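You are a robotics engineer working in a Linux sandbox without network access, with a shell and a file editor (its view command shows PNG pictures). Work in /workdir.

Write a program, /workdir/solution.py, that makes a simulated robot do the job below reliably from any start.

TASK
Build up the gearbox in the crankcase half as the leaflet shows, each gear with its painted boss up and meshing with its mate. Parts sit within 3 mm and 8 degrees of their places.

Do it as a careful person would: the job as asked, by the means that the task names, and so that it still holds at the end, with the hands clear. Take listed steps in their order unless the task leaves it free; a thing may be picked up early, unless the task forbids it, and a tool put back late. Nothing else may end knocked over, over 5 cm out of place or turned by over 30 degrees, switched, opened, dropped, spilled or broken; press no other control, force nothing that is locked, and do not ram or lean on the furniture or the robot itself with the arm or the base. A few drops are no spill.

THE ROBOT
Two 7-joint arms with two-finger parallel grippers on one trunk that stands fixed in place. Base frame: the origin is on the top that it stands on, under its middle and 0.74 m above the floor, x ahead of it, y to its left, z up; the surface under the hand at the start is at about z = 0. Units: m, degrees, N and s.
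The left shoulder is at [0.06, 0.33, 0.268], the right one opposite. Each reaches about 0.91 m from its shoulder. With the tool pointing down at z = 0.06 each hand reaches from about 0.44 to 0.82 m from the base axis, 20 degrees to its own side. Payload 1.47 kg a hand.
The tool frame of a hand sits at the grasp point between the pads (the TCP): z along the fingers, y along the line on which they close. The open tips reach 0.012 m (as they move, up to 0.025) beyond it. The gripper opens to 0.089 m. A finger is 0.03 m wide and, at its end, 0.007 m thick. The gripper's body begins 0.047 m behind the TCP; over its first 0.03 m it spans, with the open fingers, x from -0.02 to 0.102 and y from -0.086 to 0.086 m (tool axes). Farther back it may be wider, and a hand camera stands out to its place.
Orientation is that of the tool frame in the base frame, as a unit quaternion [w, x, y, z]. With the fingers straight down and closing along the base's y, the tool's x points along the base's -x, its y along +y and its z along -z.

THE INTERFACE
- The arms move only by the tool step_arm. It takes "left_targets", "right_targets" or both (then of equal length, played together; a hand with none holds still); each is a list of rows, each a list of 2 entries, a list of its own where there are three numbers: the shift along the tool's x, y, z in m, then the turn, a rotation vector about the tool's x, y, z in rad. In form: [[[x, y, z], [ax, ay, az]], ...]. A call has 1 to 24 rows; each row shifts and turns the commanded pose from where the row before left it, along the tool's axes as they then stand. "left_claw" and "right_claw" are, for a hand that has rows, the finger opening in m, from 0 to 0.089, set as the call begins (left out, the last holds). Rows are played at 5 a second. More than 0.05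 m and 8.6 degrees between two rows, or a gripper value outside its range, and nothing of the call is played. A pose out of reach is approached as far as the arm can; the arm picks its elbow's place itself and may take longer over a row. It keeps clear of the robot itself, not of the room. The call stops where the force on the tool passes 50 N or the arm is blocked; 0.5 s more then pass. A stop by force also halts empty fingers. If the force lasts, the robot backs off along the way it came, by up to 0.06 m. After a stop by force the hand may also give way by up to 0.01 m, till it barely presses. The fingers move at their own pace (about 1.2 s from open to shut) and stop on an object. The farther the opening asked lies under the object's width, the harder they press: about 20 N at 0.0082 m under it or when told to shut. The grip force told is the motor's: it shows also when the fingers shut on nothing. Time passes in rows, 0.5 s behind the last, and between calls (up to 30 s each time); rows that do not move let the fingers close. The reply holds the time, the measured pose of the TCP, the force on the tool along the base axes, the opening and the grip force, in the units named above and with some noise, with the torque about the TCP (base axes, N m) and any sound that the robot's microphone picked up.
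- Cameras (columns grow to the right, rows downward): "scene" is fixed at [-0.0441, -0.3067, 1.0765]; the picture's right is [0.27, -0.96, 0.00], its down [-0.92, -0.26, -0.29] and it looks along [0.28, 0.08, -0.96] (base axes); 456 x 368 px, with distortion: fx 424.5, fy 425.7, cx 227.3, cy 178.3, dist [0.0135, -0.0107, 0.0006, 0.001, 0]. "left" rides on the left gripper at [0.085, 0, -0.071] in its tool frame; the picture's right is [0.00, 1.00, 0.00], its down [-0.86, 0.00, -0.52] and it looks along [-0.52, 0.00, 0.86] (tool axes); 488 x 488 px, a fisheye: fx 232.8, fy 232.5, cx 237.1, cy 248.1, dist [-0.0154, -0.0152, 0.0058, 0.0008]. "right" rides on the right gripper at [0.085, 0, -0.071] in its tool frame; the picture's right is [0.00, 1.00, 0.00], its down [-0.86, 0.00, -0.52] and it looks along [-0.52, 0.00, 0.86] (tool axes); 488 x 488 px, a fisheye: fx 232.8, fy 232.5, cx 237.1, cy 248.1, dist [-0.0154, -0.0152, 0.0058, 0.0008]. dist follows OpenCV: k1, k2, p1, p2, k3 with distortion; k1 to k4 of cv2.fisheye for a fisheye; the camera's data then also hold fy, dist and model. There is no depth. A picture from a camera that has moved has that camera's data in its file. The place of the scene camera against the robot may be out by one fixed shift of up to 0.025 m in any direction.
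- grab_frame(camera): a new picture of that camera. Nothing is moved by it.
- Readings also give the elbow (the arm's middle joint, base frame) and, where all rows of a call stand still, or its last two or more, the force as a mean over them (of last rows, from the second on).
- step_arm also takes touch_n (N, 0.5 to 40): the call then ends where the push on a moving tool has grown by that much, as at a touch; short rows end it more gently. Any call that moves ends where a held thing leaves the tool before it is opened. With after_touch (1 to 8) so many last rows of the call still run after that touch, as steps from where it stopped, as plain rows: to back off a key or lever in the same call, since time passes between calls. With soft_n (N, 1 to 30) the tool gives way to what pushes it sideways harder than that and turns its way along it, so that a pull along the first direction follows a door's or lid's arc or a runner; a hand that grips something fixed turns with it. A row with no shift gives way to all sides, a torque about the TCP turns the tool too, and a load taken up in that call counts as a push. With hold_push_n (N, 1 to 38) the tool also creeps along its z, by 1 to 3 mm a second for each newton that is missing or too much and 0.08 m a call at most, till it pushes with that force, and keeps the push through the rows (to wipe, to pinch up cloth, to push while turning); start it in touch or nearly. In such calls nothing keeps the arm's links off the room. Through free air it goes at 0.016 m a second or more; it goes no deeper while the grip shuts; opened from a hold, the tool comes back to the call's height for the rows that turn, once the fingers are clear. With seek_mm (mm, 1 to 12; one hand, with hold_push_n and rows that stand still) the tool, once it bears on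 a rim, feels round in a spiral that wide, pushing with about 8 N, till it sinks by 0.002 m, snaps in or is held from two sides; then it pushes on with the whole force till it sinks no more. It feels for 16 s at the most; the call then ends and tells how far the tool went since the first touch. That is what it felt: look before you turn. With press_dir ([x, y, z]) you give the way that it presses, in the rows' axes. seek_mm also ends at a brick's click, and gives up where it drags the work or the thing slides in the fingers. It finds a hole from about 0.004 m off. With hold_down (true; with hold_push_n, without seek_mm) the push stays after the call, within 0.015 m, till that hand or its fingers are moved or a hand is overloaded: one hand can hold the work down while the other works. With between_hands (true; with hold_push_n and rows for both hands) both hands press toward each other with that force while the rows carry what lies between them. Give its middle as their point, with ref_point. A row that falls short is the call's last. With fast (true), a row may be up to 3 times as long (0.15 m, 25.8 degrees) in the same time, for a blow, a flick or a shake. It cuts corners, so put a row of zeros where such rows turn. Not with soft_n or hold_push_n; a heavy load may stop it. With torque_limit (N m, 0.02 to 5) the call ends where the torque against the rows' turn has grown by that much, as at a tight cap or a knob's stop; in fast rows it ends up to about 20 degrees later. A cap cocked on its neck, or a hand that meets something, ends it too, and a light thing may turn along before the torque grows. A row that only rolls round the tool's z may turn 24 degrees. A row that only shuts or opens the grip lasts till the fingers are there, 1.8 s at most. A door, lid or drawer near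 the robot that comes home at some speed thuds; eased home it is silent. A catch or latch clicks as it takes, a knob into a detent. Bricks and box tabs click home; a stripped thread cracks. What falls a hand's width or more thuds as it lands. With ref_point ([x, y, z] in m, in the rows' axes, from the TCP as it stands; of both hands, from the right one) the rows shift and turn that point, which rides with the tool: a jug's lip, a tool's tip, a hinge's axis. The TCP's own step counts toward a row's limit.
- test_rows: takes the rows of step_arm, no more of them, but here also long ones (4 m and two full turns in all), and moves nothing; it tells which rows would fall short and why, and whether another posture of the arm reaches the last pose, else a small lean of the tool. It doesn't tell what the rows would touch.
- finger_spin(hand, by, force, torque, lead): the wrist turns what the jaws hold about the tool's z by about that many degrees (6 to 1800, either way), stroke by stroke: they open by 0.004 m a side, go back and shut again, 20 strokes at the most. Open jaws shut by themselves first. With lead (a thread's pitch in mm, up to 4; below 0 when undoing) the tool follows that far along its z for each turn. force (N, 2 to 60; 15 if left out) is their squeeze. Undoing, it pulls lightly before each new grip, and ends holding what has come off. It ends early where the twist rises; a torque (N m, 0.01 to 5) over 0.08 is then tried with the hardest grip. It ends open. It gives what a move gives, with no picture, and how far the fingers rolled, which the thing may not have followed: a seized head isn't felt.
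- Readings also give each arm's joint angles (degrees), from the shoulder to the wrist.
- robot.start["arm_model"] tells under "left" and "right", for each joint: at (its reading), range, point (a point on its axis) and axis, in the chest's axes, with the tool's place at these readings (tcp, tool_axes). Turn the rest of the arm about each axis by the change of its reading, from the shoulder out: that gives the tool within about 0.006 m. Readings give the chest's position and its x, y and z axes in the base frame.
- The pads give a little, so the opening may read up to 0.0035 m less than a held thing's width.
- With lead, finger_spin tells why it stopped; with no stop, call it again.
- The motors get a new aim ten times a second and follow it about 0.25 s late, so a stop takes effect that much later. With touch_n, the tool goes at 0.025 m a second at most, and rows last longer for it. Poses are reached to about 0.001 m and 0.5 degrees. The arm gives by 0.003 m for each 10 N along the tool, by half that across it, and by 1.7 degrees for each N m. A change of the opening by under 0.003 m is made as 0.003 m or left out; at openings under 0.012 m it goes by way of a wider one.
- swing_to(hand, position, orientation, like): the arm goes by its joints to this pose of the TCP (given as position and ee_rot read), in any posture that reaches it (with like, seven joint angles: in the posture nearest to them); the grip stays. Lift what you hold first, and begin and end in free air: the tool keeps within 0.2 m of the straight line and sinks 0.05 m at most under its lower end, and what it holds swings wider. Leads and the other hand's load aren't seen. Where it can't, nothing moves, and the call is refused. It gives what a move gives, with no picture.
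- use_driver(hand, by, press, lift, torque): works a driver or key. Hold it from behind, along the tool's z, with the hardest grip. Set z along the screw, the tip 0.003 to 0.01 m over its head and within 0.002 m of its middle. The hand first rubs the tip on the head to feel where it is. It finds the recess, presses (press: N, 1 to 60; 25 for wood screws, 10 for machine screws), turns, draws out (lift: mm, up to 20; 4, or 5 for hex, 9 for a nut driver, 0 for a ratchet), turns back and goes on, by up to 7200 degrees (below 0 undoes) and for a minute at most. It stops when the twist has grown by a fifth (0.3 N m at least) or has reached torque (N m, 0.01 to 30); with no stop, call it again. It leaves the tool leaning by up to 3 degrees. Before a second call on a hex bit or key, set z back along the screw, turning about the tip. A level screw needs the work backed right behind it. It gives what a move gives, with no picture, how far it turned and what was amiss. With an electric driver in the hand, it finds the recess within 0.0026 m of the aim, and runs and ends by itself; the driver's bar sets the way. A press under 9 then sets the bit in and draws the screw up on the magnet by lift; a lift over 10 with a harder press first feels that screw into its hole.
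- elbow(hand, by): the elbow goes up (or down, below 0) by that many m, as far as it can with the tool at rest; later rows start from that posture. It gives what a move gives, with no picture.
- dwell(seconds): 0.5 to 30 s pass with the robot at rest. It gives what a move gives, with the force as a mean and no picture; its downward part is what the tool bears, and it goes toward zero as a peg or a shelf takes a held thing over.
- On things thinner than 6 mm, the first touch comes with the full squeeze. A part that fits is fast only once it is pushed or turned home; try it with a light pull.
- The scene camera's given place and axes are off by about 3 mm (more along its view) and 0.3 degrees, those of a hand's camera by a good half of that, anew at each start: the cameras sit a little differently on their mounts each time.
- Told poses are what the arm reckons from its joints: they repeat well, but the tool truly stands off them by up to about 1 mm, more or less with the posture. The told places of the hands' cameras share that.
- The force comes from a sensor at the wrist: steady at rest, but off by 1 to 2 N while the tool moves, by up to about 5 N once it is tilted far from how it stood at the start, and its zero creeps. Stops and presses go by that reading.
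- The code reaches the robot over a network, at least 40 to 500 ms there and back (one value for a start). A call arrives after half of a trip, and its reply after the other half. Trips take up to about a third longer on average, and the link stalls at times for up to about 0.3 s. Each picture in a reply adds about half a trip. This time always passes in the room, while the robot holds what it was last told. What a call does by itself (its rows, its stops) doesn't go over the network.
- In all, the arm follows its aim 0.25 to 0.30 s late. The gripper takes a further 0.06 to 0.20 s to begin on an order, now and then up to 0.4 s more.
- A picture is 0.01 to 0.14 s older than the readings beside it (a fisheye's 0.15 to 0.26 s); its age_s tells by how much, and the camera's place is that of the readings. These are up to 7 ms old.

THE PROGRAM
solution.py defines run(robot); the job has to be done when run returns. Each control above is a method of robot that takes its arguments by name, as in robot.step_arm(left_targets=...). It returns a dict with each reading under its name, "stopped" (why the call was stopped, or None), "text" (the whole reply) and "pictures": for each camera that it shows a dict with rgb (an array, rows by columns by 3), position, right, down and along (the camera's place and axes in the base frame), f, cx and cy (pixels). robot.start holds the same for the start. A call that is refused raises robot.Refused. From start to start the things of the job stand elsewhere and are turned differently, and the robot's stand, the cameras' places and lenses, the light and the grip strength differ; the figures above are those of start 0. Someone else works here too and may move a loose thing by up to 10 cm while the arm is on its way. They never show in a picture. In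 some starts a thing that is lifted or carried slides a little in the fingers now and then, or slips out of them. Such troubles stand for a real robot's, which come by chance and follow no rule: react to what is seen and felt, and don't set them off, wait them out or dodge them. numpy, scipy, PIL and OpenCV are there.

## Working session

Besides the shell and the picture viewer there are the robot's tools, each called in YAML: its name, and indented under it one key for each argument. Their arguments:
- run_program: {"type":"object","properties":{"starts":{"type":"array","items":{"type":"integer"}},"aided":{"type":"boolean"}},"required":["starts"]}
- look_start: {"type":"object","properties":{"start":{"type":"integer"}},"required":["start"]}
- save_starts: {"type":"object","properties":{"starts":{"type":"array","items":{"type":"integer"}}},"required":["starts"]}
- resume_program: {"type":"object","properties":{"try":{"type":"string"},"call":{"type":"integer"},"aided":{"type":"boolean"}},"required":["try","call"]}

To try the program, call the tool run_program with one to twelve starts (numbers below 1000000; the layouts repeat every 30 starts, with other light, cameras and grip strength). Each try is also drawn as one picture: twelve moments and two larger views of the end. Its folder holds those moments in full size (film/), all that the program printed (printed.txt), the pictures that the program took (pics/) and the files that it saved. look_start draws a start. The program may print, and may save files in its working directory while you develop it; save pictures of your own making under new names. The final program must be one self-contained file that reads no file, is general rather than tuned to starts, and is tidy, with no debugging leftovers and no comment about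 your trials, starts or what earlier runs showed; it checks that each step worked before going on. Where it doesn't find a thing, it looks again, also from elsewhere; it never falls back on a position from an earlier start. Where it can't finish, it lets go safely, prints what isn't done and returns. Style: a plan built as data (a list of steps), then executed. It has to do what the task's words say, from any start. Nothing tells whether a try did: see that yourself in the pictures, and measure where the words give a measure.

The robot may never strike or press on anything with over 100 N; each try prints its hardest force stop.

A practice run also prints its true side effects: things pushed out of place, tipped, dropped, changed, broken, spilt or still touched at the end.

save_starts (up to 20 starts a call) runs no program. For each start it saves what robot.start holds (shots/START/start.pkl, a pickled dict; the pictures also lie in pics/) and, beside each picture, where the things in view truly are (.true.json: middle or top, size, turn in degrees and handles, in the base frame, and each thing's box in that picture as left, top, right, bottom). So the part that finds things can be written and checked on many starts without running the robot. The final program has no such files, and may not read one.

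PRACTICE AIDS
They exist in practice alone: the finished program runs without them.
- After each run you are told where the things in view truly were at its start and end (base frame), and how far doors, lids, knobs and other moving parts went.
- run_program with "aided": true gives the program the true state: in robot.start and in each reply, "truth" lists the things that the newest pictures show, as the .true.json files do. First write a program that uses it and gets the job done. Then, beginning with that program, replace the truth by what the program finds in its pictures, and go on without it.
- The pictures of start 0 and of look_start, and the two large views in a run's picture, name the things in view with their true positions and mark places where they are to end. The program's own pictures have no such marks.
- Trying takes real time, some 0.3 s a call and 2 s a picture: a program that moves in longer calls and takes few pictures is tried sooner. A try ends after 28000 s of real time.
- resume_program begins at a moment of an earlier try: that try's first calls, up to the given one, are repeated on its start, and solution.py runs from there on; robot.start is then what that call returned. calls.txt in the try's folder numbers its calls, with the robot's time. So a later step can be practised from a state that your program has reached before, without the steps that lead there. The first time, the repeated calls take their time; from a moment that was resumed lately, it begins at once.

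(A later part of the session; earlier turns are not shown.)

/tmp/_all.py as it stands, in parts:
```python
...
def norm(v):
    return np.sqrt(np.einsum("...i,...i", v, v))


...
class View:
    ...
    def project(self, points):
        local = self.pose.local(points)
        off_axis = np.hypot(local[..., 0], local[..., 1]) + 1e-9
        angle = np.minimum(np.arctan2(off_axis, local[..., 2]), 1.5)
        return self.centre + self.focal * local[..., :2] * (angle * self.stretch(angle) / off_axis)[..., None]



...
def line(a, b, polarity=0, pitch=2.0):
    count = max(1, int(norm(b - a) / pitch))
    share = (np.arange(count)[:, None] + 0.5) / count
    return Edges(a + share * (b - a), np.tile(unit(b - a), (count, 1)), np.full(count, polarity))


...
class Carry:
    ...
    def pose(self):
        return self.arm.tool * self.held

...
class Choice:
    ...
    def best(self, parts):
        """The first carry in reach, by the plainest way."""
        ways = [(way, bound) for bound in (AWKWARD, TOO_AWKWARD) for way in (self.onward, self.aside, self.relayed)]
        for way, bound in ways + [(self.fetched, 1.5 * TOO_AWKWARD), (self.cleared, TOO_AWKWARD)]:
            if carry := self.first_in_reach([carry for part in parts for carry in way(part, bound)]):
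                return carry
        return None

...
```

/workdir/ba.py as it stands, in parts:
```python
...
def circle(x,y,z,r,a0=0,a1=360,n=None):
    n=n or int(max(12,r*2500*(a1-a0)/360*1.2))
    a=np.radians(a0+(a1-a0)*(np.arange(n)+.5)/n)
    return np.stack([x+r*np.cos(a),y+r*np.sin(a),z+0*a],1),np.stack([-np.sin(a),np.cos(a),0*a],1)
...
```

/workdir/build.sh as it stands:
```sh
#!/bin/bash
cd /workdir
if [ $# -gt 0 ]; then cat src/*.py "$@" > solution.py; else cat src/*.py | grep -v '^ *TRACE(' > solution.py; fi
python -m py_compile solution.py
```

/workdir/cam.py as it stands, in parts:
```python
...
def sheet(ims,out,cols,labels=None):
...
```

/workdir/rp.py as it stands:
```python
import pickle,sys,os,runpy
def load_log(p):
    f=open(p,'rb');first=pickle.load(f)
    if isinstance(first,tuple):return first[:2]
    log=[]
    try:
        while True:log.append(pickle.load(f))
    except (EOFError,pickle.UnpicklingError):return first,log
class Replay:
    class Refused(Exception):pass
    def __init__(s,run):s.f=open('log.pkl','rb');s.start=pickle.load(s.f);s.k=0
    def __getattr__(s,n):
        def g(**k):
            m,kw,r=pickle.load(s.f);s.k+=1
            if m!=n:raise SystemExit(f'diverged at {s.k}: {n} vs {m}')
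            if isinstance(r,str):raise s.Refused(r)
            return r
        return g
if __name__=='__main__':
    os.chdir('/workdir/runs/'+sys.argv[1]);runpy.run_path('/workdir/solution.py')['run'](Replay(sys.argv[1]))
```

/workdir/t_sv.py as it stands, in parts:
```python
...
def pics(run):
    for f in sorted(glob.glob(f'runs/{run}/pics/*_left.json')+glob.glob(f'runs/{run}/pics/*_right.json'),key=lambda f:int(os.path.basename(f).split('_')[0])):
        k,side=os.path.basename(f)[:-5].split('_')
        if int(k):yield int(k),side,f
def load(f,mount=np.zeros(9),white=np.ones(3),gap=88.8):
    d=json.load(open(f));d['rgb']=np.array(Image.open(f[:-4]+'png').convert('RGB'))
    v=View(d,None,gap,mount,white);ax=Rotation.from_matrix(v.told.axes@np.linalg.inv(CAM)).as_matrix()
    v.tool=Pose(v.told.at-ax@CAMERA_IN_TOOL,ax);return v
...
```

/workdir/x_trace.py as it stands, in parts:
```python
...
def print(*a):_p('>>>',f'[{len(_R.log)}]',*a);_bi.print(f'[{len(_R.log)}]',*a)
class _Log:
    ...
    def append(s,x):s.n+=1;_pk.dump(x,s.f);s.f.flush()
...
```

```bash
cd /workdir && export OMP_NUM_THREADS=1 OPENBLAS_NUM_THREADS=1 && for f in runs/02[5-9]*/trace.txt runs/03*/trace.txt; do awk -v f=$(basename $(dirname $f)) '/^==/{on=($0~/ dowel / && $0!~/tilt (0|180|1|2|179|178) twist/); if(on)print f, $0; next} on&&/held|down|seek|push|>>>|seat/{print "     ",$0}' $f; done | cut -c1-200 | head -90; cat > _a.py <<'E'
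from rp import load_log
import glob,numpy as np
o=[]
for f in sorted(glob.glob('runs/02[5-9]*/log.pkl')+glob.glob('runs/03*/log.pkl')):
    start,log=load_log(f);best=(999,)
    for k,(n,kw,r) in enumerate(log):
        if isinstance(r,str) or 'left_elbow' not in r:continue
        for s,sg in(('left',1),('right',-1)):
            w,x,y,z=r[s+'_ee_rot'];ax=np.array([2*(x*z+w*y),2*(y*z-w*x),1-2*(x*x+y*y)])
            W=1000*np.array(r[s+'_position'])-247*ax;E=1000*np.array(r[s+'_elbow']);S=np.array([60,sg*330])
            d=W[:2]-S;t=np.clip(-S@d/(d@d),0,1);c=np.linalg.norm(S+t*d)
            d2=(W-E)[:2];t2=np.clip(-E[:2]@d2/(d2@d2),0,1);c2=np.linalg.norm(E[:2]+t2*d2)
            if c<best[0]:best=(round(c),round(t,2),round(c2),s,k+1,W.round().tolist())
    o.append((best,f.split('/')[1]))
for b in sorted(o)[:14]:print(b)
E
python _a.py
```

```text
025_start7 ==   [425] carry t895 dowel ASIDE [ -30. -211.   17.] t90 right cost 10.1 grip w10,5.4,105,-2.1,0 at [-192. -173.    6.] lean 2 tilt 107 twist -69>-25
      >>> [427] near dowel: something is not where it was
025_start7 ==   [469] carry t1002 dowel ASIDE [ -30. -211.   17.] t90 right cost 9.7 grip w10,33.5,240,-11.9,180 at [-192. -164.    6.] lean 10 tilt 110 twist -59>-22
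      >>> [474] near dowel: it lies otherwise than it seemed
025_start7 ==   [476] carry t1054 dowel seat left cost 9.7 grip w10,12.5,90,-4.1,180 at [-191. -163.    5.] lean 0 tilt 90 twist -97>47
      >>> [491] near dowel: the left arm refused: it found no way there; nothing moved
      >>> [496] near dowel: the left arm refused: it found no way there; nothing moved
      >>> [500] near dowel: the left arm refused: it found no way there; nothing moved
      >>> [504] near dowel: the left arm refused: it found no way there; nothing moved
      >>> [508] near dowel: the left arm refused: it found no way there; nothing moved
      >>> [512] near dowel: the left arm refused: it found no way there; nothing moved
      >>> [516] near dowel: the left arm refused: it found no way there; nothing moved
      >>> [520] near dowel: the left arm refused: it found no way there; nothing moved
      >>> [524] near dowel: the left arm refused: it found no way there; nothing moved
      >>> [528] near dowel: the left arm refused: it found no way there; nothing moved
      >>> [532] the left arm refused: it found no way there; nothing moved
      >>> [536] the left arm refused: it found no way there; nothing moved
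      >>> [540] the left arm refused: it found no way there; nothing moved
      >>> [540] Not done: near dowel, oil strainer
      >>> [540] sim 1150 cpu 127
027_start7 ==   [452] carry t829 dowel ASIDE [ -30. -211.   17.] t90 right cost 9.8 grip w10,37.1,245,-9.8,180 at [-192. -173.    6.] lean 3 tilt 112 twist -66>-23
      >>> [456] near dowel: it lies otherwise than it seemed
027_start7 ==   [458] carry t852 dowel seat left cost 9.8 grip w10,12.5,90,-4.1,180 at [-191. -172.    5.] lean 0 tilt 90 twist -97>46
        [478] held [-0.1  0.3 -0.2] tilt 0.8 sc 0.55 
        [481] down left 6.2 F [-2.8  3.3 -1.1] xy [0.3 0.1]
        [483] push left -1.1 F [-4.6  8.5  7.1] xy [ 0.2 -0. ]
        [495] seat rise 0 sc 0.58 at0 0.58 share 0.72 
028_start28 ==   [395] carry t728 dowel ASIDE [  80. -212.   12.] t0 right cost 10.2 grip w10,9.5,45,0.0,180 at [-127. -353.   21.] lean 53 tilt 8 twist -159>84
      >>> [399] near dowel: it lies otherwise than it seemed
029_start37 ==   [487] carry t895 dowel seat left cost 9.8 grip w10,12.5,90,-4.1,180 at [-192. -173.    5.] lean 0 tilt 90 twist -92>46
      >>> [506] near dowel: the left arm falls short
        [515] held [-0.   0.2 -1.8] tilt 0.1 sc 0.65 
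029_start37 ==   [521] carry t962 dowel seat left cost 9.8 grip w10,12.5,90,-4.1,180 at [-192. -173.    5.] lean 0 tilt 90 twist -92>46
        [533] held [-0.3 -0.  -0.1] tilt 0.3 sc 0.75 
        [536] down left 7.3 F [1.  0.2 0. ] xy [-0.2 -0.4]
          ! 538 stopped in row 6 (left hand): it sank and bears again, or is held from two sides; the commanded pose is now th
        [538] seek left -0.2 F [0.7 0.4 1.2] xy [0.1 0.8]
        [539] push left -0.3 F [-0.5  2.9  8.5] xy [0.1 0.6]
        [544] seat rise 0 sc 0.56 at0 0.56 share 0.72 
030_start52 ==   [411] carry t893 dowel seat right cost 8.7 grip w10,12.5,90,-4.1,180 at [ 140. -333.    5.] lean 0 tilt 90 twist -17>94
        [425] held [-0.9 -0.2  0.2] tilt 0.6 sc 0.75 
        [428] down left 5.6 F [-0.1  0.3  0.3] xy [-0.3 -0.3]
        [430] push left -0.7 F [-0.1  1.   6.2] xy [-0.2  0.3]
        [435] seat rise -1 sc 0.59 at0 0.59 share 0.65 
((6, np.float64(1.0), 6, 'right', 168, [1.0, -6.0, 346.0]), '025_start4')
((12, np.float64(0.79), 18, 'left', 56, [-1.0, -88.0, 269.0]), '027_start10')
((17, np.float64(0.8), 22, 'left', 56, [6.0, -84.0, 270.0]), '028_start10')
((19, np.float64(0.79), 23, 'left', 55, [8.0, -88.0, 273.0]), '029_start40')
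((45, np.float64(0.81), 16, 'left', 401, [41.0, -78.0, 256.0]), '025_start7')
((53, np.float64(0.83), 58, 'left', 79, [51.0, -70.0, 300.0]), '030_start48')
((54, np.float64(0.72), 34, 'left', 452, [51.0, -132.0, 110.0]), '028_start16')
((54, np.float64(0.72), 78, 'left', 465, [52.0, -126.0, 112.0]), '027_start16')
((54, np.float64(0.83), 59, 'left', 88, [53.0, -69.0, 275.0]), '033_start138')
((55, np.float64(0.83), 62, 'left', 74, [54.0, -70.0, 304.0]), '027_start18')
((59, np.float64(0.71), 94, 'left', 525, [59.0, -133.0, 103.0]), '028_start23')
((80, np.float64(0.79), 82, 'left', 437, [86.0, -81.0, 246.0]), '030_start62')
((81, np.float64(0.8), 82, 'left', 424, [86.0, -78.0, 246.0]), '029_start32')
((81, np.float64(1.0), 81, 'left', 476, [65.0, 48.0, 321.0]), '027_start7')
```

```bash
cd /workdir; export OMP_NUM_THREADS=1 OPENBLAS_NUM_THREADS=1 && cat > _a.py <<'E'
from t_sv import *
o=[]
for run in ('035_start157','034_start151','034_start154','035_start160'):
  for k,side,f in pics(run):
    v=load(f);P=np.array([[0,0,z] for z in(50,200,350,500)],float);uv=v.project(P)
    ok=(norm(uv-v.centre)<215)&(uv[:,1]<340)
    o.append((ok.sum()+norm(v.pose.at)/1000,f,uv))
o.sort(key=lambda x:-x[0]);ims=[]
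for sc,f,uv in o[:3]:
    im=np.array(Image.open(f[:-4]+'png').convert('RGB'));print(sc,f)
    for p in uv:cv2.circle(im,tuple(int(x) for x in p),4,(255,0,0),-1)
    ims.append(im)
sheet(ims,'a',3)
E
python _a.py
```

```text
2.489892896457991 runs/034_start154/pics/409_right.json
2.3786090992039153 runs/035_start157/pics/574_right.json
2.377883130081246 runs/035_start157/pics/563_right.json
```

View /workdir/v/a.png

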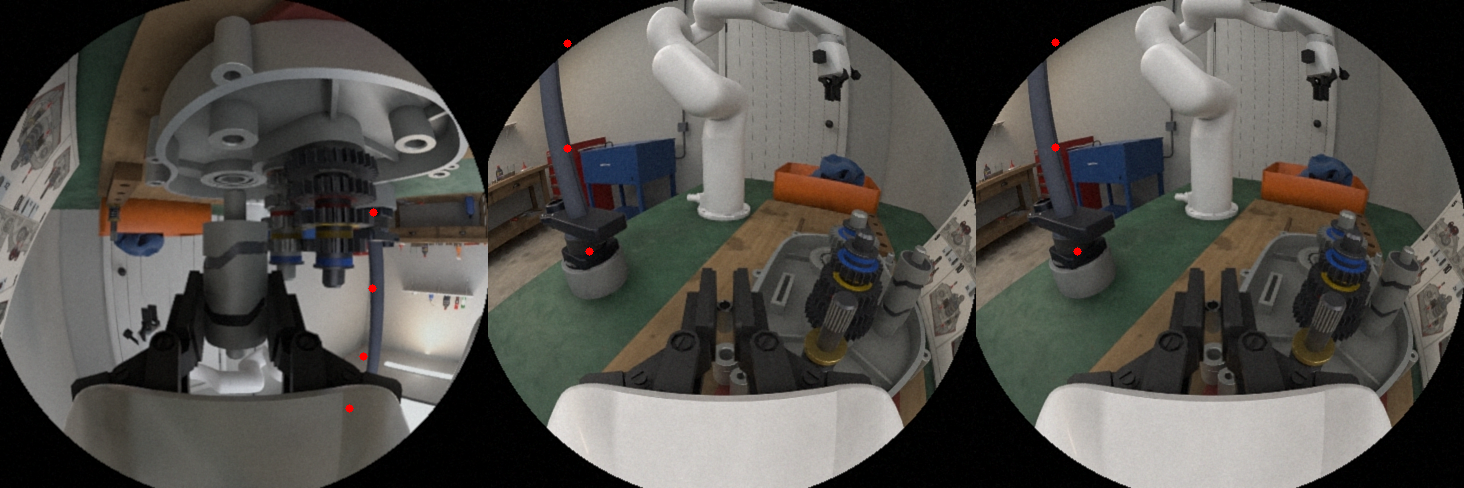

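```bash
cd /workdir && export OMP_NUM_THREADS=1 OPENBLAS_NUM_THREADS=1 && cat > _a.py <<'E'
from t_sv import *
ims=[]
for f in ('runs/035_start157/pics/574_right.json','runs/034_start154/pics/409_right.json'):
    v=load(f);X,Z=np.meshgrid(np.arange(-200,150,1.),np.arange(600,0,-1.));uv=v.project(np.stack([X,0*X,Z],-1)).astype(np.float32)
    im=np.clip(cv2.remap(v.rgb,uv[...,0],uv[...,1],cv2.INTER_CUBIC)*1.5,0,255).astype(np.uint8);print(v.pose.at)
    for x in range(-200,150,50):cv2.line(im,(x+200,0),(x+200,600),(255,0,0) if x==0 else (0,255,0),1)
    for z in range(0,600,100):cv2.line(im,(0,600-z),(350,600-z),(0,255,0),1)
    ims.append(im)
sheet(ims,'a',2)
E
python _a.py; cat > x_probe.py <<'E'


def TRACE(*a):pass
def run(robot):
    print([l[:200] for l in robot.start['text'].split('\n') if 'hardest' in l or 'left_pos' in l or 'left_joint' in l or 'left_elbow' in l or 'reach' in l])
E
./build.sh x_probe.py
```

```text
[ 285.  -147.1  201.2]
[ 444.8 -170.   115.1]
```

View /workdir/v/a.png

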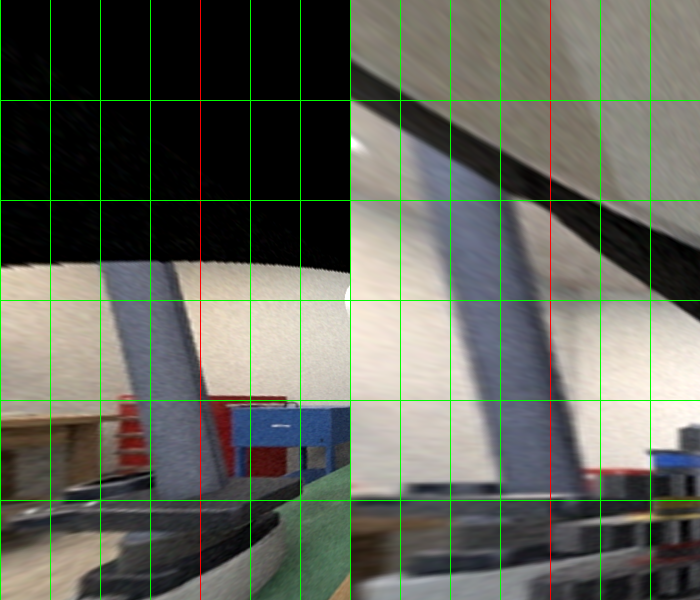

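resume_program:
  try: "035_start157"
  call: 553

```text
start 157: the program ran to its end; ended at 1059 s after 0 calls; force stops 0; side effects: gb dowel is still touched; picture: runs/037_start157/film.png
truly, at the start (base frame, m): shaft bearing middle [0.203, 0.383, 0.018], turned 157.0 degrees; shaft bearing middle [0.186, 0.141, 0.018], turned -110.0 degrees; main shaft middle [0.365, 0.317, 0.064], turned 81.0 degrees; lay shaft middle [0.411, 0.285, 0.065], turned -90.0 degrees; white marked lay gear middle [0.416, -0.176, 0.02], turned 11.0 degrees; red marked main gear middle [0.367, 0.222, 0.02], turned 26.0 degrees; red marked lay gear middle [0.3, -0.312, 0.02], turned -10.0 degrees; yellow marked main gear middle [0.302, 0.291, 0.02], turned -114.0 degrees; yellow marked lay gear middle [0.308, -0.18, 0.02], turned -90.0 degrees; blue marked main gear middle [0.333, 0.385, 0.02], turned -90.0 degrees; blue marked lay gear middle [0.287, -0.243, 0.02], turned -92.0 degrees; thrust washer middle [0.248, 0.24, 0.021], turned -90.0 degrees; thrust washer middle [0.248, 0.3, 0.021], turned -90.0 degrees; shift drum middle [0.264, 0.369, 0.058], turned 119.0 degrees; kick start spindle middle [0.311, 0.22, 0.026], turned -89.0 degrees; oil strainer middle [0.193, -0.18, 0.029], turned -90.0 degrees
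truly, at the end (base frame, m): shaft bearing middle [0.32, 0.005, 0.056], turned -58.0 degrees; shaft bearing middle [0.319, 0.047, 0.056], turned -58.0 degrees; main shaft middle [0.319, 0.047, 0.09], turned 36.0 degrees; lay shaft middle [0.32, 0.005, 0.09], turned -140.0 degrees; white marked lay gear middle [0.32, 0.005, 0.071], turned -8.0 degrees; red marked main gear middle [0.32, 0.047, 0.087], turned -41.0 degrees; red marked lay gear middle [0.32, 0.005, 0.087], turned 56.0 degrees; yellow marked main gear middle [0.32, 0.047, 0.103], turned -161.0 degrees; yellow marked lay gear middle [0.32, 0.005, 0.103], turned -32.0 degrees; blue marked main gear middle [0.32, 0.047, 0.119], turned 171.0 degrees; blue marked lay gear middle [0.319, 0.005, 0.119], turned -32.0 degrees; thrust washer middle [0.319, 0.047, 0.128], turned -100.0 degrees; thrust washer middle [0.319, 0.005, 0.128], turned -111.0 degrees; shift drum middle [0.38, 0.029, 0.084], turned 88.0 degrees; kick start spindle middle [0.307, -0.052, 0.082], turned 35.0 degrees; oil strainer middle [0.193, -0.18, 0.029], turned -90.0 degrees
['left_position: [0.2281, -0.047, 0.1152]', 'left_joint angles: [34.1, 25.2, 48.8, 167.2, -146.1, 104.2, 167.0]', 'left_elbow: [0.1671, 0.21, 0.5182]', 'hardest press of base, trunk or arm so far: 72 N']
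```

resume_program:
  try: "035_start157"
  call: 545

```text
start 157: the program ran to its end; ended at 1039 s after 0 calls; force stops 0; side effects: none; picture: runs/038_start157/film.png
truly, at the start (base frame, m): shaft bearing middle [0.203, 0.383, 0.018], turned 157.0 degrees; shaft bearing middle [0.186, 0.141, 0.018], turned -110.0 degrees; main shaft middle [0.365, 0.317, 0.064], turned 81.0 degrees; lay shaft middle [0.411, 0.285, 0.065], turned -90.0 degrees; white marked lay gear middle [0.416, -0.176, 0.02], turned 11.0 degrees; red marked main gear middle [0.367, 0.222, 0.02], turned 26.0 degrees; red marked lay gear middle [0.3, -0.312, 0.02], turned -10.0 degrees; yellow marked main gear middle [0.302, 0.291, 0.02], turned -114.0 degrees; yellow marked lay gear middle [0.308, -0.18, 0.02], turned -90.0 degrees; blue marked main gear middle [0.333, 0.385, 0.02], turned -90.0 degrees; blue marked lay gear middle [0.287, -0.243, 0.02], turned -92.0 degrees; thrust washer middle [0.248, 0.24, 0.021], turned -90.0 degrees; thrust washer middle [0.248, 0.3, 0.021], turned -90.0 degrees; shift drum middle [0.264, 0.369, 0.058], turned 119.0 degrees; kick start spindle middle [0.311, 0.22, 0.026], turned -89.0 degrees; oil strainer middle [0.193, -0.18, 0.029], turned -90.0 degrees
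truly, at the end (base frame, m): shaft bearing middle [0.319, 0.047, 0.056], turned -58.0 degrees; main shaft middle [0.319, 0.047, 0.09], turned 36.0 degrees; lay shaft middle [0.32, 0.005, 0.09], turned -140.0 degrees; white marked lay gear middle [0.32, 0.005, 0.071], turned -8.0 degrees; red marked main gear middle [0.32, 0.047, 0.087], turned -41.0 degrees; red marked lay gear middle [0.32, 0.005, 0.087], turned 56.0 degrees; yellow marked main gear middle [0.32, 0.047, 0.103], turned -161.0 degrees; yellow marked lay gear middle [0.32, 0.005, 0.103], turned -32.0 degrees; blue marked main gear middle [0.32, 0.047, 0.119], turned 171.0 degrees; blue marked lay gear middle [0.319, 0.005, 0.119], turned -32.0 degrees; thrust washer middle [0.319, 0.047, 0.128], turned -100.0 degrees; thrust washer middle [0.319, 0.005, 0.128], turned -111.0 degrees; shift drum middle [0.38, 0.029, 0.084], turned 88.0 degrees; kick start spindle middle [0.307, -0.052, 0.082], turned 35.0 degrees; oil strainer middle [0.193, -0.18, 0.029], turned -90.0 degrees; hollow dowel middle [0.13, -0.117, 0.01], turned -99.0 degrees
[]
```

```bash
cd /workdir && cat > x_probe.py <<'E'


def TRACE(*a):pass
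def run(robot):
    r=robot.dwell(seconds=0.5)
    print([l[:200] for l in r['text'].split('\n') if 'hardest' in l or 'left_pos' in l or 'left_joint' in l or 'left_elbow' in l or 'reach' in l or 'so far' in l])
E
./build.sh x_probe.py
```

```text
(no output)
```

resume_program:
  try: "035_start157"
  call: 545

```text
start 157: the program ran to its end; ended at 1041 s after 1 calls; force stops 0; side effects: none; picture: runs/039_start157/film.png
truly, at the start (base frame, m): shaft bearing middle [0.203, 0.383, 0.018], turned 157.0 degrees; shaft bearing middle [0.186, 0.141, 0.018], turned -110.0 degrees; main shaft middle [0.365, 0.317, 0.064], turned 81.0 degrees; lay shaft middle [0.411, 0.285, 0.065], turned -90.0 degrees; white marked lay gear middle [0.416, -0.176, 0.02], turned 11.0 degrees; red marked main gear middle [0.367, 0.222, 0.02], turned 26.0 degrees; red marked lay gear middle [0.3, -0.312, 0.02], turned -10.0 degrees; yellow marked main gear middle [0.302, 0.291, 0.02], turned -114.0 degrees; yellow marked lay gear middle [0.308, -0.18, 0.02], turned -90.0 degrees; blue marked main gear middle [0.333, 0.385, 0.02], turned -90.0 degrees; blue marked lay gear middle [0.287, -0.243, 0.02], turned -92.0 degrees; thrust washer middle [0.248, 0.24, 0.021], turned -90.0 degrees; thrust washer middle [0.248, 0.3, 0.021], turned -90.0 degrees; shift drum middle [0.264, 0.369, 0.058], turned 119.0 degrees; kick start spindle middle [0.311, 0.22, 0.026], turned -89.0 degrees; oil strainer middle [0.193, -0.18, 0.029], turned -90.0 degrees
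truly, at the end (base frame, m): shaft bearing middle [0.319, 0.047, 0.056], turned -58.0 degrees; main shaft middle [0.319, 0.047, 0.09], turned 36.0 degrees; lay shaft middle [0.32, 0.005, 0.09], turned -140.0 degrees; white marked lay gear middle [0.32, 0.005, 0.071], turned -8.0 degrees; red marked main gear middle [0.32, 0.047, 0.087], turned -41.0 degrees; red marked lay gear middle [0.32, 0.005, 0.087], turned 56.0 degrees; yellow marked main gear middle [0.32, 0.047, 0.103], turned -161.0 degrees; yellow marked lay gear middle [0.32, 0.005, 0.103], turned -32.0 degrees; blue marked main gear middle [0.32, 0.047, 0.119], turned 171.0 degrees; blue marked lay gear middle [0.319, 0.005, 0.119], turned -32.0 degrees; thrust washer middle [0.319, 0.047, 0.128], turned -100.0 degrees; thrust washer middle [0.319, 0.005, 0.128], turned -111.0 degrees; shift drum middle [0.38, 0.029, 0.084], turned 88.0 degrees; kick start spindle middle [0.307, -0.052, 0.082], turned 35.0 degrees; oil strainer middle [0.193, -0.18, 0.029], turned -90.0 degrees; hollow dowel middle [0.13, -0.117, 0.01], turned -99.0 degrees
['left_position: [0.1263, -0.0994, 0.1753]', 'left_joint angles: [63.4, -3.0, 17.7, 129.3, 1.1, 53.8, -1.0]', 'left_elbow: [0.0611, 0.2919, 0.563]', 'hardest press of base, trunk or arm so far: 72 N', 'stops so far: 16']
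```

resume_program:
  try: "035_start157"
  call: 470

```text
start 157: the program ran to its end; ended at 892 s after 1 calls; force stops 0; side effects: none; picture: runs/040_start157/film.png
truly, at the start (base frame, m): shaft bearing middle [0.203, 0.383, 0.018], turned 157.0 degrees; shaft bearing middle [0.186, 0.141, 0.018], turned -110.0 degrees; main shaft middle [0.365, 0.317, 0.064], turned 81.0 degrees; lay shaft middle [0.411, 0.285, 0.065], turned -90.0 degrees; white marked lay gear middle [0.416, -0.176, 0.02], turned 11.0 degrees; red marked main gear middle [0.367, 0.222, 0.02], turned 26.0 degrees; red marked lay gear middle [0.3, -0.312, 0.02], turned -10.0 degrees; yellow marked main gear middle [0.302, 0.291, 0.02], turned -114.0 degrees; yellow marked lay gear middle [0.308, -0.18, 0.02], turned -90.0 degrees; blue marked main gear middle [0.333, 0.385, 0.02], turned -90.0 degrees; blue marked lay gear middle [0.287, -0.243, 0.02], turned -92.0 degrees; thrust washer middle [0.248, 0.24, 0.021], turned -90.0 degrees; thrust washer middle [0.248, 0.3, 0.021], turned -90.0 degrees; shift drum middle [0.264, 0.369, 0.058], turned 119.0 degrees; kick start spindle middle [0.311, 0.22, 0.026], turned -89.0 degrees; oil strainer middle [0.193, -0.18, 0.029], turned -90.0 degrees
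truly, at the end (base frame, m): shaft bearing middle [0.319, 0.005, 0.056], turned -58.0 degrees; shaft bearing middle [0.319, 0.047, 0.056], turned -58.0 degrees; main shaft middle [0.319, 0.047, 0.09], turned 36.0 degrees; lay shaft middle [0.319, 0.005, 0.09], turned -140.0 degrees; white marked lay gear middle [0.32, 0.005, 0.071], turned -8.0 degrees; red marked main gear middle [0.319, 0.047, 0.087], turned -41.0 degrees; red marked lay gear middle [0.319, 0.004, 0.087], turned 56.0 degrees; yellow marked main gear middle [0.319, 0.047, 0.103], turned -161.0 degrees; yellow marked lay gear middle [0.32, 0.004, 0.103], turned -32.0 degrees; blue marked main gear middle [0.319, 0.047, 0.119], turned 171.0 degrees; blue marked lay gear middle [0.319, 0.005, 0.119], turned -32.0 degrees; thrust washer middle [0.319, 0.047, 0.128], turned -100.0 degrees; thrust washer middle [0.319, 0.004, 0.128], turned -111.0 degrees; shift drum middle [0.379, 0.029, 0.084], turned 88.0 degrees; kick start spindle middle [0.307, -0.053, 0.082], turned 35.0 degrees; oil strainer middle [0.193, -0.18, 0.029], turned -90.0 degrees
['left_position: [0.2889, 0.5297, 0.3297]', 'left_joint angles: [0.5, -41.0, -28.5, 130.3, -18.3, 87.1, 19.1]', 'left_elbow: [-0.0969, 0.357, 0.5192]']
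```

```bash
cd /workdir && cat > x_probe.py <<'E'


def TRACE(*a):pass
def run(robot):
    print([l[:260] for l in robot.start['text'].split('\n') if not l.startswith(('left','chest'))])
E
./build.sh x_probe.py
```

```text
(no output)
```

resume_program:
  try: "035_start157"
  call: 498

```text
start 157: the program ran to its end; ended at 960 s after 0 calls; force stops 0; side effects: gb dowel is still touched; gear board is still touched; picture: runs/041_start157/film.png
truly, at the start (base frame, m): shaft bearing middle [0.203, 0.383, 0.018], turned 157.0 degrees; shaft bearing middle [0.186, 0.141, 0.018], turned -110.0 degrees; main shaft middle [0.365, 0.317, 0.064], turned 81.0 degrees; lay shaft middle [0.411, 0.285, 0.065], turned -90.0 degrees; white marked lay gear middle [0.416, -0.176, 0.02], turned 11.0 degrees; red marked main gear middle [0.367, 0.222, 0.02], turned 26.0 degrees; red marked lay gear middle [0.3, -0.312, 0.02], turned -10.0 degrees; yellow marked main gear middle [0.302, 0.291, 0.02], turned -114.0 degrees; yellow marked lay gear middle [0.308, -0.18, 0.02], turned -90.0 degrees; blue marked main gear middle [0.333, 0.385, 0.02], turned -90.0 degrees; blue marked lay gear middle [0.287, -0.243, 0.02], turned -92.0 degrees; thrust washer middle [0.248, 0.24, 0.021], turned -90.0 degrees; thrust washer middle [0.248, 0.3, 0.021], turned -90.0 degrees; shift drum middle [0.264, 0.369, 0.058], turned 119.0 degrees; kick start spindle middle [0.311, 0.22, 0.026], turned -89.0 degrees; oil strainer middle [0.193, -0.18, 0.029], turned -90.0 degrees
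truly, at the end (base frame, m): shaft bearing middle [0.319, 0.047, 0.056], turned -58.0 degrees; main shaft middle [0.319, 0.047, 0.09], turned 36.0 degrees; lay shaft middle [0.319, 0.005, 0.09], turned -140.0 degrees; white marked lay gear middle [0.32, 0.005, 0.071], turned -8.0 degrees; red marked main gear middle [0.32, 0.047, 0.087], turned -41.0 degrees; red marked lay gear middle [0.32, 0.004, 0.087], turned 56.0 degrees; yellow marked main gear middle [0.319, 0.047, 0.103], turned -161.0 degrees; yellow marked lay gear middle [0.32, 0.004, 0.103], turned -32.0 degrees; blue marked main gear middle [0.319, 0.047, 0.119], turned 171.0 degrees; blue marked lay gear middle [0.319, 0.005, 0.119], turned -32.0 degrees; thrust washer middle [0.319, 0.047, 0.128], turned -100.0 degrees; thrust washer middle [0.319, 0.004, 0.128], turned -111.0 degrees; shift drum middle [0.38, 0.029, 0.084], turned 88.0 degrees; kick start spindle middle [0.307, -0.053, 0.082], turned 35.0 degrees; oil strainer middle [0.193, -0.18, 0.029], turned -90.0 degrees; hollow dowel middle [0.243, -0.062, 0.068], turned 16.0 degrees
['time_s: 960.3', 'right_position: [0.2501, -0.0809, 0.087]', 'right_ee_rot: [-0.59, 0.363, 0.606, 0.391]', 'right_contact_force: [-0.6, -0.4, -0.1]', 'right_mean force: [0.37, -0.34, 1.82]', 'right_moment: [0.03, 0.0, -0.07]', 'right_finger_gap: 0.0096', 'right_finger_force: 27.1', 'right_joint angles: [87.7, -100.7, -126.3, 151.6, -31.7, 50.8, -101.1]', 'right_elbow: [0.0908, -0.6137, 0.1831]', "right joints allow a turn about the tool's z of: [350.0, -80.0]", 'the right tool went since the first touch: [-0.0001, 0.0, 0.0002]', 'the right forearm leant on something, up to 58 N', 'hardest press of base, trunk or arm so far: 58 N', 'stops so far: 3', 'stopped in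 row 6 (right hand): the arm was blocked (forearm on something outside); the commanded pose is now the measured one']
```

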